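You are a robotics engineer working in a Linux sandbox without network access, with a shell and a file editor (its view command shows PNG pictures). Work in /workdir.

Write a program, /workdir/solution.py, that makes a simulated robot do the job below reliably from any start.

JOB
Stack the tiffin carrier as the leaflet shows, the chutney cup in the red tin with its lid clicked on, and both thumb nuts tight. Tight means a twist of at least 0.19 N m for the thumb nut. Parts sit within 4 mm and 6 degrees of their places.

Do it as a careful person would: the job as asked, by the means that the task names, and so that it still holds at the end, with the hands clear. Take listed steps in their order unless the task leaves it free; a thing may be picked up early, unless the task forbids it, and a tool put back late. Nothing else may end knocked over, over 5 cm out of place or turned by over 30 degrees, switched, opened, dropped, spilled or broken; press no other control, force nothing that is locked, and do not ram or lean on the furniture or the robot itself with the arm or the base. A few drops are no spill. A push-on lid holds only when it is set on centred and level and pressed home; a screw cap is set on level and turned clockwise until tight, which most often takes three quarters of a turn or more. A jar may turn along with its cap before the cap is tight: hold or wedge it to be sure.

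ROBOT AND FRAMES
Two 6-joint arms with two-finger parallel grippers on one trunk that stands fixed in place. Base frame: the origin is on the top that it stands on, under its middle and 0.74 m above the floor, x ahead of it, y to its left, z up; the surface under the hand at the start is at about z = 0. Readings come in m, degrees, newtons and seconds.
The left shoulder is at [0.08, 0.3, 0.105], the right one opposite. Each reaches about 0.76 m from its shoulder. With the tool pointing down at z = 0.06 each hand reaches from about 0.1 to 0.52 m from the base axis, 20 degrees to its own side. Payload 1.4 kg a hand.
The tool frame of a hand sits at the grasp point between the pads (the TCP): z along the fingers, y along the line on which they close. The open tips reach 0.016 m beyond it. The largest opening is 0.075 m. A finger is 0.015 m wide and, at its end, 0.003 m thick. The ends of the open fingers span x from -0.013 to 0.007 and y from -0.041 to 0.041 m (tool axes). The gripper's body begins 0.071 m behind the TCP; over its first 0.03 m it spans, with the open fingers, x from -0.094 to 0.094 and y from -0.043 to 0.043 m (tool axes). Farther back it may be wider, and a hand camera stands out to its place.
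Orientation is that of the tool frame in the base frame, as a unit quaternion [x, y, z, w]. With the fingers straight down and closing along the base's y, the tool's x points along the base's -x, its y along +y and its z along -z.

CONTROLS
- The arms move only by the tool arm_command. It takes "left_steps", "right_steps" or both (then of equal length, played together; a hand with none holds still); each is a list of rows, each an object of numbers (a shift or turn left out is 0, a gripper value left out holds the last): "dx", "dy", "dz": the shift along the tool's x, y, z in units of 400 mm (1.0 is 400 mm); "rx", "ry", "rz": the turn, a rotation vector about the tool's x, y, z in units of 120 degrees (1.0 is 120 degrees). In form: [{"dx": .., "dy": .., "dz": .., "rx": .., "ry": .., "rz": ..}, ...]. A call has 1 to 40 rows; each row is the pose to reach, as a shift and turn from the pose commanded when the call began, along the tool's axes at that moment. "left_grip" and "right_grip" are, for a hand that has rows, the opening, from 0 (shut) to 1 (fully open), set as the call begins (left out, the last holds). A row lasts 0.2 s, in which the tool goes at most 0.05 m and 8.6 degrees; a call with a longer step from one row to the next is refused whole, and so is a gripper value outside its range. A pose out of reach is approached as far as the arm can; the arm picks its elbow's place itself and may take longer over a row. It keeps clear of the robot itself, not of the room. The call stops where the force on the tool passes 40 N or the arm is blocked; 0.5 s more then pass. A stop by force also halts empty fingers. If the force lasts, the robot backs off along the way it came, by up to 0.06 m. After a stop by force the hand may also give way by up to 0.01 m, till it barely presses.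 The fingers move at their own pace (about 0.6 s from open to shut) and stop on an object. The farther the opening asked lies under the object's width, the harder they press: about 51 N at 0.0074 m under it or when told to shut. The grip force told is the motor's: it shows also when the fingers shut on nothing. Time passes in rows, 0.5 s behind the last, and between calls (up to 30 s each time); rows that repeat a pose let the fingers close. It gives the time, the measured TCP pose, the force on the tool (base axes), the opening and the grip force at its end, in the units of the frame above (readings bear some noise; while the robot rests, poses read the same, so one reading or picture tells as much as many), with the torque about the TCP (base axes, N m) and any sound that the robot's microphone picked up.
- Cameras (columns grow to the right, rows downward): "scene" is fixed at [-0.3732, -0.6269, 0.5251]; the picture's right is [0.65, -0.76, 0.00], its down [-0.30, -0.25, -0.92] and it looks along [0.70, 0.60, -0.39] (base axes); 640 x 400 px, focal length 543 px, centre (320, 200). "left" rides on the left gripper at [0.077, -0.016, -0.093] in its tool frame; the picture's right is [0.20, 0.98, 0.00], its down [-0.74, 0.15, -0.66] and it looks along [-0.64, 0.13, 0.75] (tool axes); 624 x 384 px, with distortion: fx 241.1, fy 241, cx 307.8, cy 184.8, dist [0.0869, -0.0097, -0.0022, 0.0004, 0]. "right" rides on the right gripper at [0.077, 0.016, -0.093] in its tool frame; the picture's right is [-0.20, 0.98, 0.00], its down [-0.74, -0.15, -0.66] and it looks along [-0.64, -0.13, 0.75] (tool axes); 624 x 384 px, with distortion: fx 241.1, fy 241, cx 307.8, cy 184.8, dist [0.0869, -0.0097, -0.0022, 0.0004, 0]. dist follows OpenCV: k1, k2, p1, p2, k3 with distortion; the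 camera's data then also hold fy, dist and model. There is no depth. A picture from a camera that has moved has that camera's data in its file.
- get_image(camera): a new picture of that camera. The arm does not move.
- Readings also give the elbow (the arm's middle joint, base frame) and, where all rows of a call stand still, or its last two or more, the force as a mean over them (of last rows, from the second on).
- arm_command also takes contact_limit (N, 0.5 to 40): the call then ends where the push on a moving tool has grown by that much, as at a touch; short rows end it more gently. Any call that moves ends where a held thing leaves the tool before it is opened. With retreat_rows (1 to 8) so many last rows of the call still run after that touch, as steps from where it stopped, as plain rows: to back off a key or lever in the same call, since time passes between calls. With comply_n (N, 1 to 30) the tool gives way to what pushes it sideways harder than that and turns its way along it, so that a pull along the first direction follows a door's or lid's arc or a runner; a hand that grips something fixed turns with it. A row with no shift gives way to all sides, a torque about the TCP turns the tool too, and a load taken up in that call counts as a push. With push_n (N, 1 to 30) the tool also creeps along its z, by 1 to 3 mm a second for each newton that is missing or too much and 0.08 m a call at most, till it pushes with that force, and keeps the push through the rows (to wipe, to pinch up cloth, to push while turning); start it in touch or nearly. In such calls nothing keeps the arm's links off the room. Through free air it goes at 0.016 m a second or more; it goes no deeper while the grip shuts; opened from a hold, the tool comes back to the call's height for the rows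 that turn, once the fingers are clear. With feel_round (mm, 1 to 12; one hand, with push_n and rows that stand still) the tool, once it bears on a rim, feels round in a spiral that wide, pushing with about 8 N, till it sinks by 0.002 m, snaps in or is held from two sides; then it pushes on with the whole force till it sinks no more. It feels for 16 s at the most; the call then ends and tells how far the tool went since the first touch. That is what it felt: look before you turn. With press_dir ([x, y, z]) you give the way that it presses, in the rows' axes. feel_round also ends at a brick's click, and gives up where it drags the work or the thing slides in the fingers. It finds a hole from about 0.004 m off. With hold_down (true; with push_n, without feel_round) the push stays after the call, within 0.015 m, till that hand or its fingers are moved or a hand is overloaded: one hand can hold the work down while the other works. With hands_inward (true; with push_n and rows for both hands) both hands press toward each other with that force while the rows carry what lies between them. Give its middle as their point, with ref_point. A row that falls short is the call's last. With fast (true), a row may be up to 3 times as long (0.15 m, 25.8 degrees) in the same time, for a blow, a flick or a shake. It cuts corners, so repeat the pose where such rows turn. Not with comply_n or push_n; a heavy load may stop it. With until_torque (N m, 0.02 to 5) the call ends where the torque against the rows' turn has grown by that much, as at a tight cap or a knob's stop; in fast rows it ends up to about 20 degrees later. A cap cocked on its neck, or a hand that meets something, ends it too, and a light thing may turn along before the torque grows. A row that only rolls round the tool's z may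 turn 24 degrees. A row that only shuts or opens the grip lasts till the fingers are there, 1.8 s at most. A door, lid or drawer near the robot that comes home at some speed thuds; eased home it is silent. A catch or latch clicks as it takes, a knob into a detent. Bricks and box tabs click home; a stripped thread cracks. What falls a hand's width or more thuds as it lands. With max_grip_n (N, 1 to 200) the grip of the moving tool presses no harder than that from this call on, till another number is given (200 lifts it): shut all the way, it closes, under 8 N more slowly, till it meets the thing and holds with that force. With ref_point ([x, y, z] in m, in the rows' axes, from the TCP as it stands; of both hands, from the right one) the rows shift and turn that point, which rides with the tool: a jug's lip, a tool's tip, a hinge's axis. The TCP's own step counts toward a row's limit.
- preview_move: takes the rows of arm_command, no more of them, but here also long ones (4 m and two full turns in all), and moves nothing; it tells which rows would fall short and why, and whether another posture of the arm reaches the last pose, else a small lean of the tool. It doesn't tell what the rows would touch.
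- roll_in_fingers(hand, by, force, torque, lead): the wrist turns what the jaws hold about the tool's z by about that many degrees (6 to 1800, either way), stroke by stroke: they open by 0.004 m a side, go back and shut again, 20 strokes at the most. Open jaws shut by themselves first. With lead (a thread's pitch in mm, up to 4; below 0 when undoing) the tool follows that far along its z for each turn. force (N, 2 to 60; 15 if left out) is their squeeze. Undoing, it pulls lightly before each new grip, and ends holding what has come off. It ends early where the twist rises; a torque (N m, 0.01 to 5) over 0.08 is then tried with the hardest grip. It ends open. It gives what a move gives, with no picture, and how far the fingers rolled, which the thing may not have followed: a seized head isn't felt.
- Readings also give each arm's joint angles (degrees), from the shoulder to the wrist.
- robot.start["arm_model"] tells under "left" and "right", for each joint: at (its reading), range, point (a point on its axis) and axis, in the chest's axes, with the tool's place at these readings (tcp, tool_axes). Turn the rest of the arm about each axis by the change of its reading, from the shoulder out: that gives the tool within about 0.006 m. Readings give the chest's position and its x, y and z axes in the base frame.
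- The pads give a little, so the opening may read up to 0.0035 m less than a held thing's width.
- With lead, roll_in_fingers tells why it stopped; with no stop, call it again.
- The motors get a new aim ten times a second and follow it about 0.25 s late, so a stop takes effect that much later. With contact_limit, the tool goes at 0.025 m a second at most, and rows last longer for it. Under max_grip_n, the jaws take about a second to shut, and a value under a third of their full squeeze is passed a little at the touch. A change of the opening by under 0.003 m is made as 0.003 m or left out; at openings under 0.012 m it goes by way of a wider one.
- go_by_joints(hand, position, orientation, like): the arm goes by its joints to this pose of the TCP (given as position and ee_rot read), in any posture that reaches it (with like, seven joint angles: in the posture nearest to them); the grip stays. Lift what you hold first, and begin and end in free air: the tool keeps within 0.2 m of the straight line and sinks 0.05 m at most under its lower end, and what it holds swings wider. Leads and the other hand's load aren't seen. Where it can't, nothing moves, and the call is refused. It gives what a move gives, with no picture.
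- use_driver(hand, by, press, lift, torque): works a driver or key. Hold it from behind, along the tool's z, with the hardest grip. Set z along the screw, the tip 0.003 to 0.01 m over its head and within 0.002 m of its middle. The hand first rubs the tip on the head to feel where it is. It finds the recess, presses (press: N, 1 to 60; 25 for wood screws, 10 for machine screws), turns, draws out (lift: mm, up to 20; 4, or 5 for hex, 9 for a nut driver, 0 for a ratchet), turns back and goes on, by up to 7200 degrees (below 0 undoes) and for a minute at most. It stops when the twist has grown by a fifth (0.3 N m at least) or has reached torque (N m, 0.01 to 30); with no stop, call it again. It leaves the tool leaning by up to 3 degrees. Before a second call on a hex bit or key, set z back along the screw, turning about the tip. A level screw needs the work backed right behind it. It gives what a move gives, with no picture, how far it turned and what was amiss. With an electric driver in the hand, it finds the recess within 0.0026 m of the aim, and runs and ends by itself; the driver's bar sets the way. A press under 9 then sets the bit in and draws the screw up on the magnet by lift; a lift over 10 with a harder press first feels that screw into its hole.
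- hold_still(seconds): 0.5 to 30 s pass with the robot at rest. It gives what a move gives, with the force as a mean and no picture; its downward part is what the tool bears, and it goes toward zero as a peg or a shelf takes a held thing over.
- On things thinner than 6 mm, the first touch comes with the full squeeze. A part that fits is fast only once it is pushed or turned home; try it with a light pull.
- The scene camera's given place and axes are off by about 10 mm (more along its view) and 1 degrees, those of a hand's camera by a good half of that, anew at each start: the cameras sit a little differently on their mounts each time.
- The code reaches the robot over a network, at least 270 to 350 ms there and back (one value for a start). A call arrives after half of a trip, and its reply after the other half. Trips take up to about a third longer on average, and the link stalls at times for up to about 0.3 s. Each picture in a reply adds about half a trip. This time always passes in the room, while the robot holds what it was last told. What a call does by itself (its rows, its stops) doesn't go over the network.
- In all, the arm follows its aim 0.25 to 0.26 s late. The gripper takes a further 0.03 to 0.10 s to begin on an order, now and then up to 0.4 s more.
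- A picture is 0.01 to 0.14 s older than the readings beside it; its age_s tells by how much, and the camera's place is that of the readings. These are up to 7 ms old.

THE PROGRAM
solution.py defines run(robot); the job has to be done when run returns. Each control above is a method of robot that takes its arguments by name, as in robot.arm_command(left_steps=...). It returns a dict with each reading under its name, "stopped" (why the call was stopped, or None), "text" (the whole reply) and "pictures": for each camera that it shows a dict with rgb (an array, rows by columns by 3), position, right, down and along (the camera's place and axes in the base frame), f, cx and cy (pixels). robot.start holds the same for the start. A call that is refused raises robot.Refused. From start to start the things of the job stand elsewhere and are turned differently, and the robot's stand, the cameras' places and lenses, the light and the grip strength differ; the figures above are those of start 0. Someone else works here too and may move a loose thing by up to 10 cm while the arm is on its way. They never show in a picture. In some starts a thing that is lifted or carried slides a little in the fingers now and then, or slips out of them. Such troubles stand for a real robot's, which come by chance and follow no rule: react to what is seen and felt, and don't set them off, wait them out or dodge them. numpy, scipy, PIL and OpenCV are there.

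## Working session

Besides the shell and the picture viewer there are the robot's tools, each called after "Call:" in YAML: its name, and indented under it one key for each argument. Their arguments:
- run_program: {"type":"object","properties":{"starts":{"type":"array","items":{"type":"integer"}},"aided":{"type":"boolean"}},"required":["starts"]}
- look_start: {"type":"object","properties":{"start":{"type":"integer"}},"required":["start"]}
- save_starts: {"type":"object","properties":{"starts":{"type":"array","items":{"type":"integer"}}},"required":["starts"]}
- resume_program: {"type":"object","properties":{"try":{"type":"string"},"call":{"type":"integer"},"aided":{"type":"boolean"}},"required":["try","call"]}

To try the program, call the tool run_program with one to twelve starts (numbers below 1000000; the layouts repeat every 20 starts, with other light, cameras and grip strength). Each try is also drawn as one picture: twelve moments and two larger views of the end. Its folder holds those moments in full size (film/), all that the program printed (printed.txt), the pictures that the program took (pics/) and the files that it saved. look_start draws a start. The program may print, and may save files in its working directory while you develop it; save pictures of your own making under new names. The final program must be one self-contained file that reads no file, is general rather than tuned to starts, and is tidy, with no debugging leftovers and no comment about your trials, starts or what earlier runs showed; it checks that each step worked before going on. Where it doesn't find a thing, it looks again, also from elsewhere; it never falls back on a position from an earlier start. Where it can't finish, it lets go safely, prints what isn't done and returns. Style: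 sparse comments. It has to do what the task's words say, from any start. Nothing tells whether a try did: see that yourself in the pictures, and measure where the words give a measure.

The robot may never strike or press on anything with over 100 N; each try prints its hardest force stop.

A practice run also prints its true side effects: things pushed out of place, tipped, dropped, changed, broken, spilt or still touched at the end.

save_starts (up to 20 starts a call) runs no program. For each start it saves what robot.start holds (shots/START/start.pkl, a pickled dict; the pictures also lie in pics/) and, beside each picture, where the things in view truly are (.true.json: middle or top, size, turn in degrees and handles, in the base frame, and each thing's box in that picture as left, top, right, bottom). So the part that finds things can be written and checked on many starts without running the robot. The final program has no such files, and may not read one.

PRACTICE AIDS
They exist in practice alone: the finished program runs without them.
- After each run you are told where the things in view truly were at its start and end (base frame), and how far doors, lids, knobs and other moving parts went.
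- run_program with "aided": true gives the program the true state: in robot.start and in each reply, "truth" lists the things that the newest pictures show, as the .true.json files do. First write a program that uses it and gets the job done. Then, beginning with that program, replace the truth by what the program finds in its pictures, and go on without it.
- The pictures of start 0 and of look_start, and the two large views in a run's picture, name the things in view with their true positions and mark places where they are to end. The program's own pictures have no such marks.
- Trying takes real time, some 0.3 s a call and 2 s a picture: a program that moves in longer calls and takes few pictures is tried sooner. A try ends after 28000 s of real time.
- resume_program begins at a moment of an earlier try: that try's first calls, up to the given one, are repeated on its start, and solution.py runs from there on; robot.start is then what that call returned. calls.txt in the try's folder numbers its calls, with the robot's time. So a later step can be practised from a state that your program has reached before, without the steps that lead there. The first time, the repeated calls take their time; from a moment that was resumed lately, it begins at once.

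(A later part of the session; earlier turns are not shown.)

```bash
cd /workdir; cat src/plan.py src/track.py src/dev.py
```

```text
# ---------------------------------------------------------------- planning

LEANS = np.arange(-60, 61, 5.0)
HOVER, STAND_OFF = 0.1, 0.055


class Hold:
    """The ways to hold a thing: tool poses in its frame, by turn about its axis and by style."""

    def __init__(self, styles, awkward, turns, width, play, force):
        self.poses = turn("z", np.arange(turns)[:, None] * 360 / turns) @ styles
        self.awkward, self.width, self.gape, self.force = awkward, width, min(width + 2 * play, WIDEST), force
        self.loose = max(width + 0.007, 0.013)


def by_wall():
    styles = [shift(0, s * TIN_RADIUS, TIN_HEIGHT - 0.006) @ leaning(LEANS) @ shift(0.004, 0, -0.002) for s in (-1, 1)]
    return Hold(np.concatenate(styles), np.tile(LEANS, 2), 48, 0.003, 0.0105, 200)


def by_sides(radius, height, lowest, middle, play, force):
    """Across a cylinder: from either end with the fingertips no nearer to the other than lowest, or round its middle."""
    drop = np.maximum(*(x * np.sin(rad(LEANS)) + z * np.cos(rad(LEANS)) for x, z in ((0.0055, 0.0025), (-0.008, -0.0025))))
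    upright = shift(0.0001 * LEANS, 0, lowest + drop) @ leaning(LEANS) @ shift(-0.001, 0, -0.0135)
    styles, awkward = [upright, shift(0, 0, height) @ turn("x", 180) @ upright[::2]], [LEANS, LEANS[::2]]
    for depth, unease in ((0.009, 70), (0.013, 85)):
        styles.append(shift(0, 0, middle) @ leaning(np.arange(75, 286, 15.0)) @ shift(0, 0, -depth))
        awkward.append(np.full(len(styles[-1]), unease))
    return Hold(np.concatenate(styles), np.concatenate(awkward), 48, 2 * radius, play, force)


def by_bar():
    lean, tilt = (a.ravel() for a in np.meshgrid(LEANS, np.arange(-100, 101, 5.0)))
    styles = shift(0, 0, 0.034) @ turn("x", tilt) @ leaning(lean) @ shift(0.002, 0, np.where(np.abs(tilt) > 60, -0.012, -0.004))
    return Hold(styles, np.hypot(lean, np.minimum(np.abs(tilt), 75)), 2, 0.0134, 0.009, 200)


def strain(arm, poses, rise, opening, skip=()):
    """How poorly the arm stands at each pose and can rise from it; infinite where it can't."""
    shape, poses = poses.shape[:-2], poses.reshape(-1, 4, 4)
    q = arm.hand.joints_for(poses)
    margin = np.minimum(joint_margin(q), joint_margin(arm.hand.joints_for(raised(poses, rise))))
    cost, able = np.full(len(poses), np.inf), margin > 3
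    if able.any():
        room = arm.room(arm.balls(q[able], opening, False), skip, arm.other.rest)
        tight = ((0.012 - room).clip(0) ** 2).sum(1) / 0.012 ** 2
        cost[able] = np.where(room.min(1) > 0, tight + ((13 - margin[able]).clip(0) / 6) ** 2, np.inf)
    return cost.reshape(shape)


def meeting(giver, hold, cost):
    """Where the giver can offer its load, and a hold of low cost in which the other hand can take it there."""
    taker, thing, grasps, n = giver.other, giver.held(), hold.poses.reshape(-1, 4, 4), 4000
    giving = placed(hand_balls(giver.side, hold.gape), inv(thing.local))
    giving = np.r_[giving, placed(hand_balls(giver.side, hold.width), inv(thing.local))]
    giving[:, 3] += 0.012 * (giving[:, 3] > 0.015)
    room = [apart(placed(hand_balls(taker.side, o), backed(grasps, d)), giving).min(1) for o, d in ((hold.width, 0), (hold.gape, 0.015))]
    room = np.minimum(*room)
    cost = np.where(room > 0, cost.ravel() + ((0.006 - room).clip(0) / 0.003) ** 2, np.inf)
    some = np.argsort(cost + RANDOM.uniform(0, 1.5, len(cost)))[:60]
    tools = turn("z", RANDOM.uniform(-120, 30, n) * SIGN[giver.side]) @ leaning(RANDOM.uniform(10, 120, n)) @ turn("z", RANDOM.uniform(-180, 180, n))
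    tools[:, :3, 3] = RANDOM.uniform((0.2, -0.25, 0.1), (0.45, 0.25, 0.36), (n, 3))
    offer = strain(giver, tools, 0, hold.gape) + 6 * tools[:, 2, 3]
    tools, offer = (values[np.argsort(offer)[:500]] for values in (tools, offer))
    total = offer[:, None] + cost[some] + strain(taker, (tools @ thing.local)[:, None] @ grasps[some], 0, hold.gape)
    for i, k in np.argwhere(np.isfinite(total))[np.argsort(total[np.isfinite(total)])][:600]:
        ends = ((giver, tools[i]), (taker, tools[i] @ thing.local @ grasps[some[k]]))
        q = [arm.hand.joints_for(np.array([backed(T, d) for d in (0, STAND_OFF / 2, STAND_OFF)])) for arm, T in ends]
        if all((joint_margin(way) > 5).all() and np.ptp(way, axis=0).max() < 30 for way in q):
            balls = [arm.balls(way, hold.gape, False) for (arm, _), way in zip(ends, q)]
            if min(giver.scene.room(b).min() for b in balls) > MARGIN and all(
                    apart(balls[j][2], balls[1 - j][0]).min() > BERTH for j in (0, 1)):
                return tools[i], grasps[some[k]]
    raise Setback("the hands can't meet")


def sight(targets, eyes, seen):
    """What cameras at eyes tell about the shift and turn of a thing whose points they see."""
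    rays = targets - eyes[:, None]
    length = norm(rays, axis=2, keepdims=True)
    across = (np.eye(3) - rays[..., None] * rays[..., None, :] / length[..., None] ** 2) * (seen[..., None] / length ** 2)[..., None]
    swing = np.cross(UP, targets - targets.mean(0))
    J = np.concatenate([np.broadcast_to(np.eye(3), (len(targets), 3, 3)), swing[..., None] / norm(swing, axis=1).mean()], 2)
    return (J.swapaxes(1, 2) @ across @ J).sum(1)


def in_view(arm, tools, targets, blinds):
    cameras = tools @ arm.hand.camera.local
    seen = arm.hand.lens.shows(apply(inv(cameras), targets), 45)
    own = apply(inv(tools), targets).reshape(-1, 3)
    seen &= ~hand_shape(arm.side, arm.hand.opening).hides(own, arm.hand.camera.local[:3, 3], 0.011).reshape(seen.shape)
    for shape, T in blinds:
        for k, target in enumerate(apply(inv(T), targets)):
            seen[:, k] &= ~shape.hides(apply(inv(T), cameras[:, :3, 3]), target, 0.001)
    return cameras[:, :3, 3], seen


def vantage(arm, targets, blinds, known, avoid=None, steep=-1.0):
    """Joint readings from which the arm's camera adds most to what is known of the targets."""
    n, centre = 12000, targets.mean(0)
    heading = deg(np.arctan2(*(centre - arm_root(arm.side))[1::-1]))
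    tools = turn("z", heading + RANDOM.uniform(-90, 90, n)) @ leaning(RANDOM.uniform(0, 100, n)) @ turn("z", RANDOM.uniform(-180, 180, n))
    rays = np.c_[RANDOM.uniform(-0.7, 0.7, n), RANDOM.uniform(-0.5, 0.2, n), np.ones(n)]
    points = apply(arm.hand.camera.local, rays / norm(rays, axis=1, keepdims=True) * RANDOM.uniform(0.15, 0.34, (n, 1)))
    tools[:, :3, 3] = centre - np.einsum("nij,nj->ni", tools[:, :3, :3], points)
    q, tools = np.r_[[arm.q], arm.hand.joints_for(tools)], np.r_[[arm.pose()], tools]
    able = joint_margin(q) > 4
    q, (eyes, seen) = q[able], in_view(arm, tools[able], targets, blinds)
    doubt = np.sqrt(np.diagonal(inv(sight(targets, eyes, seen) + known + 2 * np.eye(4)), 0, 1, 2) @ (1, 1, 0.3, 1))
    shallow = (steep - (eyes - centre)[:, 2] / norm(eyes - centre, axis=1)).clip(0)
    cost = doubt * (3 - 2 * seen.mean(1)) * (1 + 0.25 * span(q, arm.q)) * (1 + 10 * shallow)
    for batch in np.array_split(np.argsort(cost), len(cost) // 100 + 1):
        balls = arm.balls(q[batch])
        room = arm.room(balls) if avoid is None else np.minimum(arm.room(balls), apart(balls, avoid) - BERTH)
        free = batch[room.min(1) > MARGIN + 0.005]
        if len(free):
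            debug("vantage", arm, q[free[0]], doubt[free[0]], seen[free[0]], eyes[free[0]] - centre)
            return q[free[0]]
    raise Blocked("no place from which the %s hand could look" % arm.side)


# ---------------------------------------------------------------- tracking

class Node:
    """An estimated pose; local is relative to the parent, or to the base if there is none."""

    def __init__(self, tracker, parent, local, spread):
        self.tracker, self.parent, self.local = tracker, parent, local
        self.slots = tracker.enrol(self, spread)

    def pose(self):
        return self.parent.pose() @ self.local if self.parent else self.local

    def jacobian(self):
        G = np.eye(len(self.tracker.cov))[self.slots]
        return G + adjoint(inv(self.local)) @ self.parent.jacobian() if self.parent else G

    def correct(self, step):
        self.local = self.local @ twist(step)

    def seen_from(self, other):
        if other is None:
            return self.pose(), self.jacobian()
        C = inv(other.pose()) @ self.pose()
        return C, self.jacobian() - adjoint(inv(C)) @ other.jacobian()

    def loosen(self, spread, keep=1.0):
        cov = self.tracker.cov
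        cov[self.slots] *= np.reshape(keep, (-1, 1))
        cov[:, self.slots] *= keep
        cov[self.slots, self.slots] += np.diag(spread ** 2)

    def reset(self, parent, local, spread):
        self.parent, self.local = parent, local
        self.loosen(spread, keep=0.0)

    def attach(self, parent):
        A = np.eye(len(self.tracker.cov))
        local, A[self.slots] = self.seen_from(parent)
        self.parent, self.local, self.tracker.cov = parent, local, A @ self.tracker.cov @ A.T


class Linkage(Node):
    """The true pose of a tool: read joint angles plus their errors, and the sag of the joints."""

    def __init__(self, tracker, side, q):
        self.tracker, self.side, self.q, self.first = tracker, side, q, q
        self.errors = np.array([0, -1.25, 0.8, 0.2, 0, 0, 0, 0, 0.0008, 0.1, 0.6])
        self.slots = tracker.enrol(self, np.array([0.45, 0.45, 0.45, 2.4, 1.7, 2.4, 0.0013, 0.0013, 0.0013, 0.05, 0.15]))
        self.correct(0)

    def bend(self, q):
        return self.errors[:6] + burden(self.side, q) * self.errors[[9, 9, 9, 10, 10, 10]]

    def correct(self, step):
        self.errors = self.errors + step
        moved = forward(self.side, self.first + self.bend(self.first)) - forward(self.side, self.first)
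        self.base = shift(*(self.errors[6:9] - moved[:3, 3]))
        self.move_to(self.q)

    def move_to(self, q):
        self.q, self.true, self.slopes = q, self.base @ forward(self.side, q + self.bend(q)), None

    def pose(self):
        return self.true

    def jacobian(self):
        if self.slopes is None:
            back, slopes = inv(self.true), np.zeros((6, len(self.tracker.cov)))
            for i, step in enumerate(np.eye(len(self.errors)) * 1e-5):
                self.correct(step)
                slopes[:, self.slots.start + i] = untwist(back @ self.true) / 1e-5
                self.errors = self.errors - step
            self.correct(0)
            self.slopes = slopes
        return self.slopes


class Tracker:
    """One Kalman filter over the errors of both arms and cameras and the poses of all things."""

    def __init__(self):
        self.cov, self.nodes = np.zeros((0, 0)), []

    def enrol(self, node, spread):
        self.nodes.append(node)
        self.cov = np.diag(np.r_[np.diag(self.cov), spread ** 2])
        return slice(len(self.cov) - len(spread), len(self.cov))

    def absorb(self, G, info, pull):
        link = self.cov @ G.T
        gain = link @ np.linalg.inv(np.eye(len(G)) + info @ G @ link)
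        self.cov = self.cov - gain @ info @ link.T
        self.cov = (self.cov + self.cov.T) / 2
        for node in self.nodes:
            node.correct(gain[node.slots] @ pull)

    def absorb_match(self, G, match, floor):
        """No match is trusted beyond floor, a spread about the middle of its points, and a small one less in its distance."""
        middle = np.average(match.points, 0, match.weights)
        depth = max(0.008, 9e-6 / np.average(((match.points - middle) ** 2).sum(1), 0, match.weights))
        root = np.c_[adjoint(shift(*middle)) * floor, np.r_[depth * (middle - inv(match.start)[:3, 3]), 0, 0, 0]]
        soften = inv(np.eye(6) + match.info @ root @ root.T)
        self.absorb(G, soften @ match.info, soften @ match.pull)

    def assume(self, node, other, local, spread):
        """Take in that node lies at local in the frame of other."""
        C, G = node.seen_from(other)
        self.absorb(G, np.diag(spread ** -2), untwist(inv(C) @ local) / spread ** 2)

import pickle, traceback, sys, time
np.set_printoptions(precision=1,suppress=True,linewidth=220)
class Logger:
    def __init__(s,robot):
        s._r=robot;s.start=robot.start;s.Refused=robot.Refused;s.log=[('start',{},robot.start,None)];s.note=None;s.truth=[];s.time=0
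    def __getattr__(s,n):
        f=getattr(s._r,n)
        def call(**k):
            if s.time>CAP:raise Cap
            r=f(**k)
            r2=dict(r);s.time=r.get('time_s',s.time)
            if r.get('truth'):s.truth=r['truth']
            for l in r['text'].split('\n'):
                if 'sound' in l or 'heard' in l or 'click' in l or 'thud' in l: say('TEXT',l)
            if r.get('pictures'):
                r2['pictures']={c:dict(p,rgb=cv2.imencode('.png',p['rgb'])[1]) for c,p in r['pictures'].items()}
            s.log.append((n,k,r2,s.note));s.note=None
            return r
        return call
    def save(s):
        pickle.dump(s.log,open('log.pkl','wb'));pickle.dump(DOTS,open('dots.pkl','wb'));pickle.dump(FITS,open('fits.pkl','wb'));open('trace.txt','w').write('\n'.join(TRACE))
TN={'tiffin frame':'frame','tiffin handle':'handle','chutney cup lid':'cup lid'}
TRACE=[];DOTS={};FITS=[]
def say(*a):
    TRACE.append(f'{len(LG.log)-1:4d} {LG.time:6.1f} '+' '.join(map(str,a)))
def tru(thing):
    c=[t for t in LG.truth if TN.get(t['name'],t['name'].replace('tiffin tin','tin'))==thing.name or(t['name']=='thumb nut' and 'nut' in thing.name)]
    if not c:return None
    t=min(c,key=lambda t:norm(thing.pose()[:3,3]-t['centre']))
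    return [round(1000*x) for x in (*t['centre'][:2],*t['foot_top_z'])]+[round(t['yaw']),t['tilt']]
def six(T):return untwist(T)*np.r_[[1000]*3,[57.3]*3]
def est(t):T=t.pose();return np.r_[T[:3,3]*1000,yaw_of(T),tilt_of(T)]
def debug(kind,*a):
    if kind in('track','fingers'):
        p,t,m=a[:3]
        if m.amount>8:
            DOTS.setdefault(len(LG.log)-1,[]).append((t.name if t else 'fingers',p.project(apply(m.pose(),m.points)).astype(np.float16),m.quality,m.amount,m.surprise))
            FITS.append(dict(call=len(LG.log)-1,side=p.side,name=t.name if t else 'fingers',start=m.start,cov=inv(m.prior),C=m.pose(),q=m.quality,n=m.amount,colour=m.colour,camera=getattr(p,'camera',None),openings={k:h.opening for k,h in JOB.scene.hands.items()},others=[(next((x.name for x in JOB.scene.things if x.shape is sh),None) or next(k for k in SIDES if p.shapes[k] is sh),D) for sh,D in m.others]))
            if m.quality<.45 or m.surprise>30:say('  miss',p.side,t.name if t else 'fingers',f'n={m.amount:.0f} q={m.quality:.2f} s={m.surprise:.0f}')
    elif kind=='find':
        if a[1].tumbled:m=a[2];say('  cand',a[0].side,np.round(a[3][:3,3]*1000),f'tilt {tilt_of(a[3]):.0f} n {m.amount:.0f} q {m.quality:.2f} con {m.contrast:.2f} col {m.colour:.2f} s {m.surprise:.1f} ev {a[4]:.2f}')
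    elif kind=='step':snapshot(a[0].replace('setting the ','').replace(' in place',''))
    elif kind=='play':
        arm,q,slack=a;e=arm.q-q;say('  play',arm.side[0],np.round(q),'err',np.array2string(e,precision=2),'s',slack.astype(int),'mm',(forward(arm.side,arm.q)-forward(arm.side,q))[:3,3]*1000,'bias',np.array2string(arm.bias,precision=2))
    elif kind=='vantage':say('vantage',a[0].side,f'doubt {a[2]:.2f}',a[3].astype(int),a[4]*1000)
    elif kind in('grasp','gripped','lifted'):
        arm,t,g=a;say(kind,arm.side,t.name,'off',six(inv(g)@inv(t.pose())@arm.pose()),f'lean {180-tilt_of(g):.0f} open {arm.hand.opening*1000:.1f}',est(t),tru(t))
    elif kind=='inspect':
        arm,s=a;C,G=s.thing.seen_from(s.base);sd=np.sqrt(np.diag(G@s.thing.tracker.cov@G.T))*np.r_[[1000]*3,[57.3]*3]
        say('inspect',s.thing.name,'rel',six(inv(s.place(0))@s.thing.pose()),'sd',sd,'keys',np.ravel(s.offsets())*1000,'| est',est(s.thing),tru(s.thing),'| base',est(s.base),tru(s.base))
    elif kind=='wound':
        sc=JOB.scene;say('wound',*[f"{w.arm.side[0]} h {w.height()*1000:.1f} {tru(w.step.thing)} {wrench(w.arm)}" for w in a[0]],'| frame',est(sc.frame),tru(sc.frame))
    elif kind=='twisted':
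        w,h=a[:2];say('note twisted',f"{w.arm.side[0]} by {a[2]:.0f} at {w.heading():.0f} tw {w.twist():.2f} sur {a[3]:.2f} h {w.height()*1000:.1f} {wrench(w.arm)} | helper {wrench(h.arm)}")
    elif kind=='probe':truths(a[0])
    else:say(kind,*a)
def wrench(arm):
    r=[x[2] for x in LG.log[-6:] if arm.side+'_torque' in x[2]];r=next((x for x in r[-2:] if x.get('stopped')),r[-1])
    return f"F{np.array(r[arm.side+'_contact_force'])} Tz {r[arm.side+'_torque'][2]:.2f} o {r[arm.side+'_opening']*1000:.1f} g {r[arm.side+'_grip_force']:.0f}"
CAP=2300
def truths(winders):
    LG.get_image(camera='left');say('note truth',*[tru(w.step.thing) for w in winders],tru(JOB.scene.frame))
class Cap(BaseException):pass
def run(robot):
    global LG
    LG=Logger(robot)
    try: main(LG)
    except Cap:print('dev time cap')
    except Exception: traceback.print_exc(file=sys.stdout,limit=-4);say(traceback.format_exc())
    finally: LG.save()
def snapshot(tag):
    sc=JOB.scene;N=sc.tracker.nodes
    d=dict(cov=sc.tracker.cov,limits=sc.limits,homes=sc.homes,nodes=[{k:(('node',N.index(v)) if isinstance(v,Node) else v) for k,v in vars(n).items() if k in('parent','local','q','first','errors','known','tumbled','misses','votes')} for n in N],
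        hands={s:dict(mount=h.mount,opening=h.opening,finger_fits=h.finger_fits) for s,h in sc.hands.items()},arms=[dict(aim=a.aim,bias=a.bias,perch=a.perch) for a in JOB.arms],lens={s:vars(h.lens) for s,h in sc.hands.items()})
    pickle.dump(d,open(f'snap_{len(LG.log)-1+OFFSET}.pkl','wb'));say('SNAP',tag,len(LG.log)-1+OFFSET)
OFFSET=0
def resume(robot,folder,call):
    global JOB,OFFSET
    OFFSET=call;d=pickle.load(open(f'/workdir/runs/{folder}/snap_{call}.pkl','rb'))
    first=folder
    st=pickle.load(open('/workdir/shots/%d/start.pkl'%(int(folder.split('start')[1])%20),'rb'));robot.start=st
    JOB=Job(robot);sc=JOB.scene;N=sc.tracker.nodes;sc.tracker.cov=d['cov'];sc.limits=d['limits'];sc.homes=d.get('homes',{})
    for n,v in zip(N,d['nodes']):
        for k,x in v.items():setattr(n,{'found':'known'}.get(k,k),N[x[1]] if isinstance(x,tuple) and x and x[0]=='node' else x)
        if isinstance(n,Linkage):n.correct(0)
    for s,h in sc.hands.items():vars(h).update(d['hands'][s]);vars(h.lens).update(d['lens'][s])
    for a,v in zip(JOB.arms,d['arms']):vars(a).update(v)
    return JOB
def main(robot):
    global JOB
    JOB=Job(robot);JOB.run()
```

```bash
cd /workdir; cp -r src src_022; for s in 22 29 36; do echo == $s; grep -E "note sweeps|wound" runs/022_start$s/trace.txt | sed -E 's/F\[[^]]*\] Tz [-0-9.]+ o [0-9.]+ g [0-9]+//g' | awk 'NR<=3 || NR%3==0' | cut -c1-260; done; cat tmp/ed.py
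```

```text
== 22
 494 1177.5 note sweeps [(0.066, -355, -455, 45), (-0.066, -260, -360, 60)]
 506 1208.3 wound l h 207.3 [432, 77, 208, 222, 68, 0]  r h 207.9 [376, -43, 208, 222, 35, 0]  | frame [403.9  20.8   0.3  66.4   0.7] [404, 17, 0, 213, -115, 0]
 509 1218.8 wound l h 207.1 [432, 78, 207, 222, -27, 0]  r h 207.6 [377, -42, 207, 222, -65, 0]  | frame [405.8  19.8   0.3  64.6   0.7] [405, 18, 0, 213, -114, 0]
 518 1250.5 wound l h 206.5 [429, 79, 206, 221, 31, 0]  r h 206.9 [380, -44, 206, 221, 0, 0]  | frame [403.9  20.8   0.3  67.    0.7] [404, 17, 0, 213, -112, 0]
 527 1282.4 wound l h 205.8 [430, 76, 206, 220, 94, 0]  r h 206.1 [376, -44, 206, 220, 72, 0]  | frame [405.5  19.1   0.3  67.4   0.7] [403, 16, 0, 213, -114, 0]
 536 1314.1 wound l h 205.0 [431, 79, 205, 219, 158, 0]  r h 205.3 [377, -41, 205, 219, 132, 0]  | frame [403.8  20.6   0.3  65.8   0.7] [404, 19, 0, 213, -115, 0]
 545 1345.2 wound l h 203.9 [429, 81, 204, 219, -137, 0]  r h 204.4 [375, -40, 204, 219, -167, 0]  | frame [404.   23.8   0.4  65.4   0.7] [402, 20, 0, 213, -114, 0]
 554 1376.4 wound l h 203.1 [427, 81, 203, 218, -77, 0]  r h 203.5 [377, -41, 203, 218, -98, 0]  | frame [401.5  21.3   0.4  66.4   0.7] [402, 20, 0, 213, -112, 0]
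 563 1408.3 wound l h 202.4 [428, 80, 202, 217, -15, 0]  r h 202.7 [375, -41, 202, 217, -35, 0]  | frame [403.3  20.9   0.4  66.2   0.7] [401, 19, 0, 213, -114, 0]
== 29
 479 1114.4 note sweeps [(-0.066, 0, -70, 50), (0.066, -255, -325, 45)]
 492 1156.8 wound l h 207.8 [227, 35, 208, 222, -163, 0]  r h 207.7 [358, 21, 208, 222, 71, 0]  | frame [293.5  30.3   0.6  -7.3   1.1] [293, 28, 0, 213, -6, 0]
 495 1165.4 wound l h 207.6 [224, 36, 207, 222, 129, 0]  r h 207.4 [355, 17, 207, 222, 0, 0]  | frame [291.7  28.6   0.7  -6.    1.1] [290, 27, 0, 213, -8, 0]
 504 1190.7 wound l h 206.9 [219, 36, 207, 222, -73, 0]  r h 206.8 [349, 13, 207, 222, 146, 0]  | frame [285.8  24.6   1.  -10.4   1.1] [284, 24, 0, 213, -10, 0]
 513 1216.2 wound l h 206.1 [215, 34, 207, 222, 73, 1]  r h 206.3 [345, 10, 206, 221, -71, 1]  | frame [280.   22.3   1.2  -9.6   1.1] [280, 21, 0, 214, -10, 1]
 522 1241.9 wound l h 205.6 [212, 30, 206, 221, -142, 0]  r h 205.7 [342, 8, 206, 220, 73, 0]  | frame [275.5  18.8   1.3 -10.2   1.1] [276, 19, 0, 213, -10, 0]
 531 1267.8 wound l h 204.9 [207, 34, 206, 221, 2, 1]  r h 205.1 [336, 6, 205, 220, -143, 1]  | frame [271.5  20.3   1.5 -11.8   1.1] [271, 19, 0, 215, -12, 1]
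 540 1293.6 wound l h 204.5 [203, 29, 205, 219, 145, 0]  r h 204.5 [332, 2, 205, 219, 0, 0]  | frame [266.8  15.9   1.6 -11.2   1.1] [268, 15, 0, 214, -12, 0]
 549 1319.4 wound l h 203.8 [199, 34, 205, 220, -70, 1]  r h 204.0 [326, -2, 204, 219, 145, 1]  | frame [261.7  15.6   1.7 -13.9   1.1] [261, 15, 0, 214, -16, 1]
 558 1345.0 wound l h 203.3 [194, 28, 204, 218, 75, 0]  r h 203.3 [323, -3, 203, 218, -71, 0]  | frame [257.4  11.7   1.8 -13.6   1.1] [258, 12, 0, 213, -14, 0]
 567 1370.5 wound l h 202.5 [192, 27, 204, 219, -141, 1]  r h 202.7 [319, -6, 203, 218, 73, 1]  | frame [255.2  10.2   1.9 -13.4   1.1] [255, 9, 0, 215, -14, 1]
 576 1396.0 wound l h 202.1 [188, 30, 202, 217, 73, 0]  r h 202.1 [314, -10, 202, 217, -143, 0]  | frame [249.9  11.2   2.  -16.4   1.1] [251, 10, 0, 213, -18, 0]
== 36
 543 1200.8 note sweeps [(0.066, -25, -85, 60), (-0.066, -285, -345, 40)]
 555 1237.4 wound l h 207.5 [460, -147, 208, 222, -155, 0]  r h 207.9 [346, -213, 208, 222, 160, 0]  | frame [ 403.3 -178.2    0.3   31.1    0.5] [403, -180, 0, 213, -150, 0]
 558 1245.3 wound l h 207.4 [463, -149, 208, 222, 147, 0]  r h 207.8 [346, -211, 208, 222, 99, 0]  | frame [ 404.5 -181.4    0.3   30.1    0.5] [405, -180, 0, 213, -152, 0]
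 579 1291.6 note sweeps [(0.066, -39, -71, 60), (-0.066, -284, -316, 40)]
 597 1344.0 wound l h 206.9 [472, -159, 207, 222, -58, 0]  r h 207.3 [347, -202, 207, 221, -130, 0]  | frame [ 408.5 -180.    -0.1   19.5    0.7] [409, -181, 0, 213, -161, 0]
 606 1362.9 wound l h 206.7 [472, -162, 207, 221, -143, 0]  r h 207.0 [346, -200, 207, 221, 135, 0]  | frame [ 409.4 -180.3   -0.1   17.3    0.7] [409, -181, 0, 213, -163, 0]
 615 1381.2 wound l h 206.5 [470, -161, 207, 221, 130, 0]  r h 206.8 [344, -200, 206, 221, 47, 0]  | frame [ 406.4 -179.9    0.    17.3    0.7] [407, -181, 0, 213, -163, 0]
 624 1399.6 wound l h 206.3 [469, -162, 206, 221, 49, 0]  r h 206.6 [342, -199, 206, 221, -52, 0]  | frame [ 405.4 -180.7    0.    16.8    0.8] [405, -181, 0, 213, -164, 0]
 633 1418.1 wound l h 206.1 [467, -163, 206, 221, -35, 0]  r h 206.3 [341, -199, 206, 220, -141, 0]  | frame [ 403.5 -179.5    0.1   17.     0.8] [404, -181, 0, 213, -164, 0]
 642 1437.0 wound l h 205.9 [468, -166, 206, 220, -132, 0]  r h 206.0 [339, -196, 206, 220, 122, 0]  | frame [ 403.2 -180.9    0.1   14.4    0.8] [404, -181, 0, 213, -167, 0]
 651 1455.2 wound l h 205.6 [467, -164, 206, 220, 145, 0]  r h 205.8 [338, -196, 205, 220, 28, 0]  | frame [ 401.9 -180.4    0.1   13.1    0.8] [402, -180, 0, 213, -166, 0]
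 660 1473.5 wound l h 205.5 [465, -165, 205, 220, 52, 0]  r h 205.5 [337, -196, 205, 220, -58, 0]  | frame [ 400.8 -180.5    0.1   14.1    0.8] [401, -180, 0, 213, -166, 0]
 669 1492.2 wound l h 205.2 [463, -166, 205, 220, -36, 0]  r h 205.3 [335, -198, 205, 219, -154, 0]  | frame [ 399.3 -179.8    0.2   14.1    0.8] [399, -182, 0, 213, -166, 0]
 678 1510.5 wound l h 205.0 [463, -167, 205, 219, -132, 0]  r h 205.1 [335, -197, 205, 219, 119, 0]  | frame [ 398.7 -181.2    0.2   13.9    0.8] [399, -182, 0, 213, -167, 0]
 687 1528.6 wound l h 204.8 [465, -171, 205, 219, 145, 0]  r h 204.9 [334, -193, 204, 219, 18, 0]  | frame [ 397.7 -181.8    0.2   11.3    0.8] [399, -182, 0, 213, -170, 0]
 696 1547.1 wound l h 204.5 [462, -170, 204, 219, 49, 0]  r h 204.6 [333, -195, 204, 219, -64, 0]  | frame [ 398.5 -181.5    0.2   11.3    0.9] [398, -182, 0, 213, -169, 0]
 705 1565.3 wound l h 204.2 [461, -167, 204, 219, -36, 0]  r h 204.3 [332, -196, 204, 218, -164, 0]  | frame [ 394.9 -181.7    0.2   12.7    0.9] [396, -182, 0, 213, -167, 0]
 714 1583.5 wound l h 203.9 [461, -169, 204, 218, -134, 0]  r h 204.1 [331, -195, 204, 218, 104, 0]  | frame [ 395.3 -181.2    0.2   11.6    0.9] [396, -182, 0, 213, -169, 0]
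 723 1601.7 wound l h 203.6 [461, -172, 204, 218, 134, 0]  r h 203.9 [331, -196, 203, 218, 11, 0]  | frame [ 394.5 -182.6    0.2   11.2    0.9] [396, -184, 0, 213, -170, 0]
 732 1620.1 wound l h 203.4 [461, -175, 203, 218, 47, 0]  r h 203.6 [330, -195, 203, 218, -89, 0]  | frame [ 395.5 -183.5    0.2    9.8    0.9] [395, -185, 0, 213, -171, 0]
 741 1638.2 wound l h 203.0 [461, -176, 203, 218, -36, 0]  r h 203.4 [331, -194, 203, 217, -172, 0]  | frame [ 394.  -183.8    0.2    8.9    1. ] [396, -185, 0, 213, -172, 0]
 750 1656.9 wound l h 202.8 [461, -177, 203, 217, -132, 0]  r h 203.1 [330, -195, 203, 217, 83, 0]  | frame [ 394.9 -184.2    0.2    8.2    1. ] [395, -186, 0, 213, -172, 0]
 759 1675.2 wound l h 202.5 [460, -175, 203, 217, 145, 0]  r h 202.9 [330, -196, 202, 217, -15, 0]  | frame [ 394.2 -184.3    0.2    8.7    1. ] [395, -186, 0, 213, -171, 0]
 768 1693.4 wound l h 202.3 [461, -176, 202, 217, 50, 0]  r h 202.6 [331, -196, 202, 217, -95, 0]  | frame [ 394.9 -184.6    0.1   10.     1. ] [396, -186, 0, 213, -171, 0]
def sub(f,old,new,count=1):
    p='/workdir/src/'+f+'.py';s=open(p).read();assert old in s,(f,old);open(p,'w').write(s.replace(old,new) if count==0 else s.replace(old,new,count))
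def between(f,a,b,new):
    p='/workdir/src/'+f+'.py';s=open(p).read();i=s.index(a);j=s.index(b,i+1) if b else len(s);open(p,'w').write(s[:i]+new+s[j:])
```

```bash
cd /workdir; cat tmp/sim.py; cat src/things.py | sed -n 1,60p
```

```text
# own kinematic toy world with ray-cast pictures: closed-loop test of control flow. sim.py layout first_step last_step [event...]
exec(open('tmp/lib.py').read());use('kin','shapes','things','picture','track','scene','arm','plan','job','dev')
LAY=pickle.load(open('tmp/layouts.pkl','rb'));PROBE=0;CAP=1e9
COL={'green':(60,150,70),'blue':(50,90,200),'yellow':(220,190,40),'red':(200,45,40),'orange':(235,130,30),'brass':(190,160,60),'steel':(170,172,175),None:(45,45,48)}
def cast(shape,o,d):
    t=np.full(len(d),np.inf);N=np.zeros((len(d),3))
    def put(tt,ok,n):
        ok=ok&(tt>.005)&(tt<t);t[ok]=tt[ok];N[ok]=n[ok] if n.ndim==2 else n
    with np.errstate(all='ignore'):
        for back,R,r,lo,hi in shape.tubes:
            p=apply(back,o);v=d@back[:3,:3].T
            for z in(lo,hi):
                tt=(z-p[2])/v[:,2];q=np.hypot(p[0]+tt*v[:,0],p[1]+tt*v[:,1]);put(tt,(q<R)&(q>=r),back[2,:3])
            a=(v[:,:2]**2).sum(1);b=v[:,:2]@p[:2]
            for rr,s in((R,-1),(r,1)):
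                if rr:
                    tt=(-b+s*np.sqrt(b*b-a*(p[:2]@p[:2]-rr*rr)))/a;h=p+tt[:,None]*v;put(tt,(h[:,2]>lo)&(h[:,2]<hi),(h*(1,1,0)/rr)@back[:3,:3])
        for P in shape.hulls:
            rate=d@P[:,:3].T;tt=-(P[:,:3]@o+P[:,3])/rate;e=np.where(rate<0,tt,-np.inf);put(e.max(1),e.max(1)<np.where(rate>=0,tt,np.inf).min(1),P[e.argmax(1),:3])
    return t,N
class Body:pass
class Sim:
    Refused=KeyError
    def __init__(s,l,seed=0):
        s.rng=rng=np.random.default_rng(seed);s.start=start=pickle.load(open(f'shots/{l}/start.pkl','rb'));s.r={k:v for k,v in start.items() if k!='pictures'};s.r.update(text='',stopped=None)
        s.aim={h:read_pose(h,start) for h in SIDES};s.t=0;s.sc=sc=Scene(start);s.steps=leaflet(sc);nuts=list(sc.nuts);s.rays={};s.events=[];s.held={};s.slip={};s.since=0;s.snapped=False
        for h,H in sc.hands.items():
            H.linkage.correct(rng.normal(size=11)*np.sqrt(np.diag(sc.tracker.cov)[H.linkage.slots])*.7);H.camera.correct(rng.normal(size=6)*spread_of(2,4,.3,.3))
            L=H.lens;u=np.dstack(np.meshgrid(np.arange(624.),np.arange(384.))).reshape(-1,1,2)
            x=cv2.undistortPoints(u,np.array([[L.focal[0],0,L.centre[0]],[0,L.focal[1],L.centre[1]],[0,0,1]]),np.array(L.dist))[:,0];x=np.c_[x,np.ones(len(x))];s.rays[h]=x/norm(x,axis=1,keepdims=True)
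        for t in LAY[l]:
            t=LAY[l][t] if isinstance(t,(str,int)) else t
            n=TN.get(t['name'],t['name'].replace('tiffin tin','tin'));th=nuts.pop(0) if n=='thumb nut' else next((x for x in sc.things if x.name==n),None)
            if th:th.local=standing(*t['centre'][:2],th.floor,t['yaw']);th.known=True
        for tube in[(.0109,0,.0,.0044)][:0]:pass
        for n in sc.nuts:n.shape.tubes[0]=(np.eye(4),NUT_RADIUS,.003,.0044,NUT_HEIGHT);n.shape.tubes[1]=(np.eye(4),.0078,.004,0,.0044)
        sc.cup.shape.tube(.021,0,0,.001);sc.frame.shape.tube(.055,0,0,.004)
        for e,g in zip(EARS,(-1,1)):sc.frame.shape.block((min(g*.059,g*.0777),-.0114,0),(max(g*.059,g*.0777),.0114,.004))
    def get_image(s,camera):
        sc=s.sc;H=sc.hands[camera];C=H.camera.pose();o=C[:3,3];d=s.rays[camera]@C[:3,:3].T
        with np.errstate(all='ignore'):t=np.where(d[:,2]<0,(.002-o[2])/d[:,2],9.)
        p=o+t[:,None]*d;rgb=np.outer(1+.04*np.sin(p[:,1]*300+3*np.sin(p[:,0]*25)),(120,105,90.))
        for shape,T,c,R in[(x.shape,x.pose(),(0,0,x.height/2),np.hypot(x.height/2,.08 if x.eared else x.radius)+.003) for x in sc.things]+[(hand_shape(h,s.r[h+'_opening']),G.tool.pose(),(-.03,0,-.1),.15) for h,G in sc.hands.items()]:
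            v=apply(T,c)-o;k=np.flatnonzero(d@v>np.sqrt(v@v-R*R)) if v@v>R*R else np.arange(len(d))
            if not len(k):continue
            tt,N=cast(shape,apply(inv(T),o),d[k]@T[:3,:3]);ok=tt<t[k];N=N[ok]@T[:3,:3].T;N*=-np.sign((N*d[k[ok]]).sum(1))[:,None];k=k[ok];t[k]=tt[ok]
            z=(o[2]+t[k]*d[k,2]-T[2,3])*(shape.colour is not None)
            rgb[k]=np.outer((.55+.4*N@unit((.3,.2,1)))*(.85+4*z.clip(0,.05)),COL[shape.colour])
        rgb=cv2.GaussianBlur(rgb.reshape(384,624,3),(0,0),.7)+s.rng.normal(size=(384,624,3))*2;s.t+=1
        Cn=read_pose(camera,s.r)@H.mount
        return dict(text='',truth=s.truth(),pictures={camera:dict(s.start['pictures'][camera],rgb=rgb.clip(0,255).astype(np.uint8),position=Cn[:3,3],right=Cn[:3,0],down=Cn[:3,1],along=Cn[:3,2])})
    def truth(s):return[dict(name='thumb nut' if 'nut' in x.name else x.name,centre=x.pose()[:3,3],foot_top_z=(x.pose()[2,3],0),yaw=yaw_of(x.pose()),tilt=round(tilt_of(x.pose()))) for x in s.sc.things]
    def go_by_joints(s,hand,**k):s.aim[hand]=read_pose(hand,s.r);return dict(s.r,time_s=s.t)
    def between(s,h,o):
        T=s.sc.hands[h].tool.pose();g=np.array([(x,y,z) for y in np.arange(-o/2,o/2,.0004) for x in(-.004,0,.004) for z in(.004,.009,.014)]).reshape(-1,3)
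        for x in s.sc.things:
            if x is not s.sc.frame and len(g) and norm(x.pose()[:3,3]-T[:3,3])<.1:
                y=g[x.shape.distance(apply(inv(x.pose())@T,g))<=1e-4,1]
                if len(y):return x,(y.max()+y.min())/2,s.step(x).hold.width+.0005
        return None,0,0
    def step(s,x):
        c=[t for t in s.steps if t.thing is x][0]
        if c.thread:c.x=ROD*np.sign((inv(s.sc.frame.pose())@x.pose())[0,3])
        return c
    def land(s,x):
        st=s.step(x);b,z=st.offsets()
        if b.max()<.008 and z.max()<st.mouth+.02 and(st.base.parent or st.base is s.sc.frame):x.reset(st.base,st.nearest_seat(),FLOOR)
        else:
            T=x.pose();rest=min(x.rests,key=lambda r:abs(tilt_of(r)-tilt_of(T)));yaw=yaw_of(T@inv(rest)) if tilt_of(rest)==0 else deg(np.arctan2(T[0,2],-T[1,2]))
            x.reset(None,standing(*T[:2,3],TRAY,yaw)@rest,FLOOR);say('SIM landed',x.name,est(x))
    def arm_command(s,**k):
        stopped=None;heard='';sc=s.sc
        for h in SIDES:
            if h+'_steps' not in k:continue
            H=sc.hands[h];rows=k[h+'_steps'];n=len(rows);assert 1<=n<=40;q=inverse(h,read_pose(h,s.r));A=s.aim[h];nut=0;Y=H.tool.pose()
            if h+'_grip' in k:
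                o=k[h+'_grip']*.075;x=s.held.get(h);s.slip[h]=.05 if o or k['max_grip_n']<10 else .45
                if x and o>s.r[h+'_opening']:
                    del s.held[h]
                    if x.held() and x not in s.held.values():s.land(x)
                elif not x and o<s.r[h+'_opening']:
                    x,y,w=s.between(h,s.r[h+'_opening'])
                    if x and w>o:
                        s.held[h]=x;s.since=0
                        if not(s.step(x).thread and x.parent is sc.frame):x.reset(H.tool,shift(0,-y,0)@inv(H.tool.pose())@x.pose(),FLOOR)
                        s.r[h+'_opening']=w
                if h not in s.held:s.r[h+'_opening']=o
                s.r[h+'_grip_force']=20*(h in s.held)
            for row in rows:
                v=np.array([row.get(c,0) for c in('dx','dy','dz','rx','ry','rz')]);T=A@twist(v*np.repeat([.4,rad(120)],3));a=inverse(h,T);assert np.isfinite(a).all()
                load=burden(h,q);lag=LAG+LAG_BY_LOAD*np.abs(load);a=a+SAG_BY_LOAD*load;q=np.clip(q,a-lag,a+lag);before=H.tool.pose();H.linkage.move_to(q);s.aim[h]=T;x=s.held.get(h)
                if x and x.parent is sc.frame:
                    x.local[2,3]=min(x.local[2,3],max(x.local[2,3]+yaw_of(H.tool.pose()@inv(before))/360*.001,.202-s.slip[h]/2160));nut=max(.202-x.local[2,3],0)*2160
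                elif x and x.parent is H.tool:
                    st=s.step(x);b,z=st.offsets();low=st.seat if b.max()<.003 or(b.max()<.008 and z.mean()<st.mouth-.002) else st.mouth if b.max()<.008 else TRAY-st.base.pose()[2,3]
                    if z.mean()<low and tilt_of(x.pose())<15:x.local=inv(H.tool.pose())@raised(x.pose(),low-z.mean())
                if not x and s.r[h+'_opening']==0 and sc.cap.parent and norm(apply(H.tool.pose(),FINGERTIP)-apply(sc.cap.pose(),(0,0,0)))<.008 and not s.snapped:heard='snap';s.snapped=True
                B=Arm.balls(ARMS[h],q,s.r[h+'_opening'],False);room=sc.room(B[None],[t for t in sc.things if t is x]).min()
                if room<-.004 and s.r[h+'_opening']:s.bumps=min(getattr(s,'bumps',0),room);say('SIM bump',h,round(room*1000))
            s.r[h+'_torque']=[0,0,nut-.11*np.sign(yaw_of(H.tool.pose()@inv(Y)))+s.rng.normal()*.025];T=forward(h,q);s.r[h+'_position']=T[:3,3];s.r[h+'_ee_rot']=Rotation.from_matrix(T[:3,:3]).as_quat();s.since+=h in s.held
            for e in s.events[:1]:
                if e(s,h):s.events.pop(0);stopped=getattr(s,'stop',None);s.stop=None
        s.t+=.2*n+.8
        return dict(s.r,time_s=s.t,stopped=stopped,heard=heard)
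def drop(after,rest=0,dx=.03,dy=.03,yaw=40,z=TRAY,tilt=0):
    def e(s,h):
        x=s.held.get(h)
        if x and x.held() and s.since>=after:
            del s.held[h];s.r[h+'_opening']=0;s.r[h+'_grip_force']=20;s.stop='the held thing left the tool'
            if rest is None:s.land(x)
            else:x.reset(None,standing(*(x.pose()[:2,3]+(dx,dy)),z,yaw)@turn('x',tilt)@x.rests[rest],FLOOR)
            say('SIM dropped',x.name,est(x));return True
    return e
def move(name,dx,dy,yaw=0,near=.16):
    def e(s,h):
        x=next(t for t in s.sc.things if t.name==name)
        if JOB.scene.homes and norm((s.sc.hands[h].tool.pose()-x.pose())[:2,3])<near:x.local=shift(dx,dy,0)@x.local@turn('z',yaw);say('SIM moved',name,est(x));return True
    return e
def snapshot(tag):say('SNAP',tag)
def scenario(l,first,last,events=(),seed=0,survey=True):
    global LG,JOB,ARMS
    TRACE.clear();FITS.clear();DOTS.clear();t0=time.time();S=Sim(l,seed);ARMS={h:Arm(S,S.sc,h) for h in SIDES};LG=Logger(S);JOB=job=Job(LG)
    for st,mine in list(zip(S.steps,job.steps))[:first]:
        st.thing.reset(st.base,shift(st.x,0,st.seat),FLOOR);mine.thing.reset(mine.base,shift(st.x,0,st.seat),spread_of(1,.7,.7,1));mine.thing.known=True;mine.thing.votes[0]=99
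    if first:job.scene.frame.reset(None,S.sc.frame.pose(),spread_of(2,.3,.4,2));job.scene.frame.known=True;job.scene.frame.votes[0]=99
    try:
        if first:
            for t,m in zip(S.sc.things,job.scene.things):
                if not m.known:m.reset(None,t.pose(),spread_of(2,1,.4,2));m.known=True;m.votes[0]=99
            for a in job.arms:a.play(line(a.q,a.rest,.03),WIDEST);job.look(a,job.scene.loose());a.grip(0);job.look(a,job.scene.loose())
            job.scene.fence()
        else:job.survey()
        S.events=list(events)
        for st in job.steps[first:last]:say('SNAP',st.thing.name);job.persist(job.put,st)
        if last>10:job.persist(job.fasten,job.steps[-2:])
        job.persist(job.withdraw)
    except Exception:print('  !',repr(sys.exception()),[f'{f.name}:{f.lineno}' for f in traceback.extract_tb(sys.exception().__traceback__)[1:]])
    import re
    notes=[re.sub(r'\[ +','[',re.sub(' +',' ',x.split(None,2)[2]))[:90] for x in TRACE if any(w in x for w in('setback','SIM','refound','relay')) and 'bump' not in x]
    print(f'L{l} {first}-{last} sim {S.t:.0f}s cpu {time.time()-t0:.0f}s bump {getattr(S,"bumps",0)*1000:.0f} nuts',[round(max(.202-n.local[2,3],0)*2160,2) for n in S.sc.nuts if n.parent],'placed',[int(S.step(st.thing).seated()) for st in S.steps[first:last]],*['\n     '+n for n in notes[:14]],flush=True)
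    d=f'runs/999_start{seed}';os.makedirs(d,exist_ok=True);os.chdir(d);LG.save();os.chdir('/workdir')
if __name__=='__main__':
    for a in sys.argv[1:]:eval('scenario('+a+')')


# ---------------------------------------------------------------- the parts

ROD, ROD_RADIUS, ROD_TOP = 0.066, 0.003, 0.213
EARS = (shift(-ROD, 0, 0), shift(ROD, 0, 0))
TRAY, RIM = 0.004, 0.012
TIN_RADIUS, TIN_HEIGHT, TIN_PITCH, TIN_FLOOR, TIN_EYE = 0.0539, 0.048, 0.042, 0.0095, 0.0344
CUP_RADIUS, CUP_HEIGHT = 0.022, 0.024
CAP_RADIUS, CAP_HEIGHT = 0.0252, 0.010
NUT_RADIUS, NUT_HEIGHT, NUT_START, NUT_SEAT, THREAD_PITCH = 0.0127, 0.0143, 0.209, 0.2025, 0.001

# hue from, hue to, least and greatest saturation
COLOURS = {"green": (68, 175, 0.15, 1), "blue": (190, 275, 0.15, 1), "yellow": (28, 68, 0.4, 1),
           "red": (-30, 20, 0.35, 1), "orange": (14, 48, 0.5, 1), "brass": (26, 64, 0.42, 1), "steel": (-180, 360, 0, 0.33)}


def tin_shape(colour):
    shape = Shape()
    shape.tube(0.0545, 0.0527, 0.0065, TIN_HEIGHT)
    shape.tube(0.0527, 0, 0.0065, TIN_FLOOR, flank=0)
    shape.tube(0.0495, 0, 0, 0.0065, flank=0)
    shape.ring(0.0527, TIN_HEIGHT)
    shape.ring(0.055, TIN_HEIGHT)
    shape.ring(0.0526, 0.0464, weight=0.3)
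    shape.ring(0.0544, 0.0065, weight=0.4)
    shape.ring(0.0495, 0, weight=0.3)
    shape.ring(0.0526, TIN_FLOOR, weight=0.2)
    for ear in EARS:
        shape.tube(0.0083, 0.0047, TIN_EYE, 0.0403, ear)
        for radius, z in ((0.0083, 0.0403), (0.0047, 0.0403), (0.0083, TIN_EYE), (0.0055, TIN_EYE)):
            shape.ring(radius, z, ear)
    if colour == "red":
        shape.tube(0.0273, 0.0231, 0.001, 0.0146, flank=0)
        shape.ring(0.0273, 0.0146, weight=0.6)
        shape.ring(0.0231, 0.0146, weight=0.6)
    shape.colour, shape.spots = colour, circles((TIN_RADIUS, TIN_HEIGHT), (0.0545, 0.038), (0.0545, 0.028))
    shape.tinted = True
    return shape


def frame_shape():
    shape = Shape()
    shape.tube(0.0575, 0.055, 0, 0.0083)
    shape.ring(0.0572, 0.0083)
    shape.ring(0.0572, 0, weight=0.5)
    for ear, s in zip(EARS, (-1, 1)):
        shape.tube(0.0029, 0, 0.004, ROD_TOP, ear)
        shape.ring(0.0024, ROD_TOP, ear)
        shape.path([(s * x, y, 0.004) for x, y in ((0.059, -0.0114), (0.0777, -0.0114), (0.0777, 0.0114), (0.059, 0.0114))])
    shape.colour, shape.spots = "steel", circles((0.02, 0.004), (0.04, 0.004))
    return shape


def lid_shape():
    shape = Shape()
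    shape.tube(0.0553, 0, 0.005, 0.0086, flank=0)
    shape.ring(0.0553, 0.0086)
    shape.tube(0.0105, 0, 0.0086, 0.0234)
    shape.ring(0.0105, 0.0234)
```

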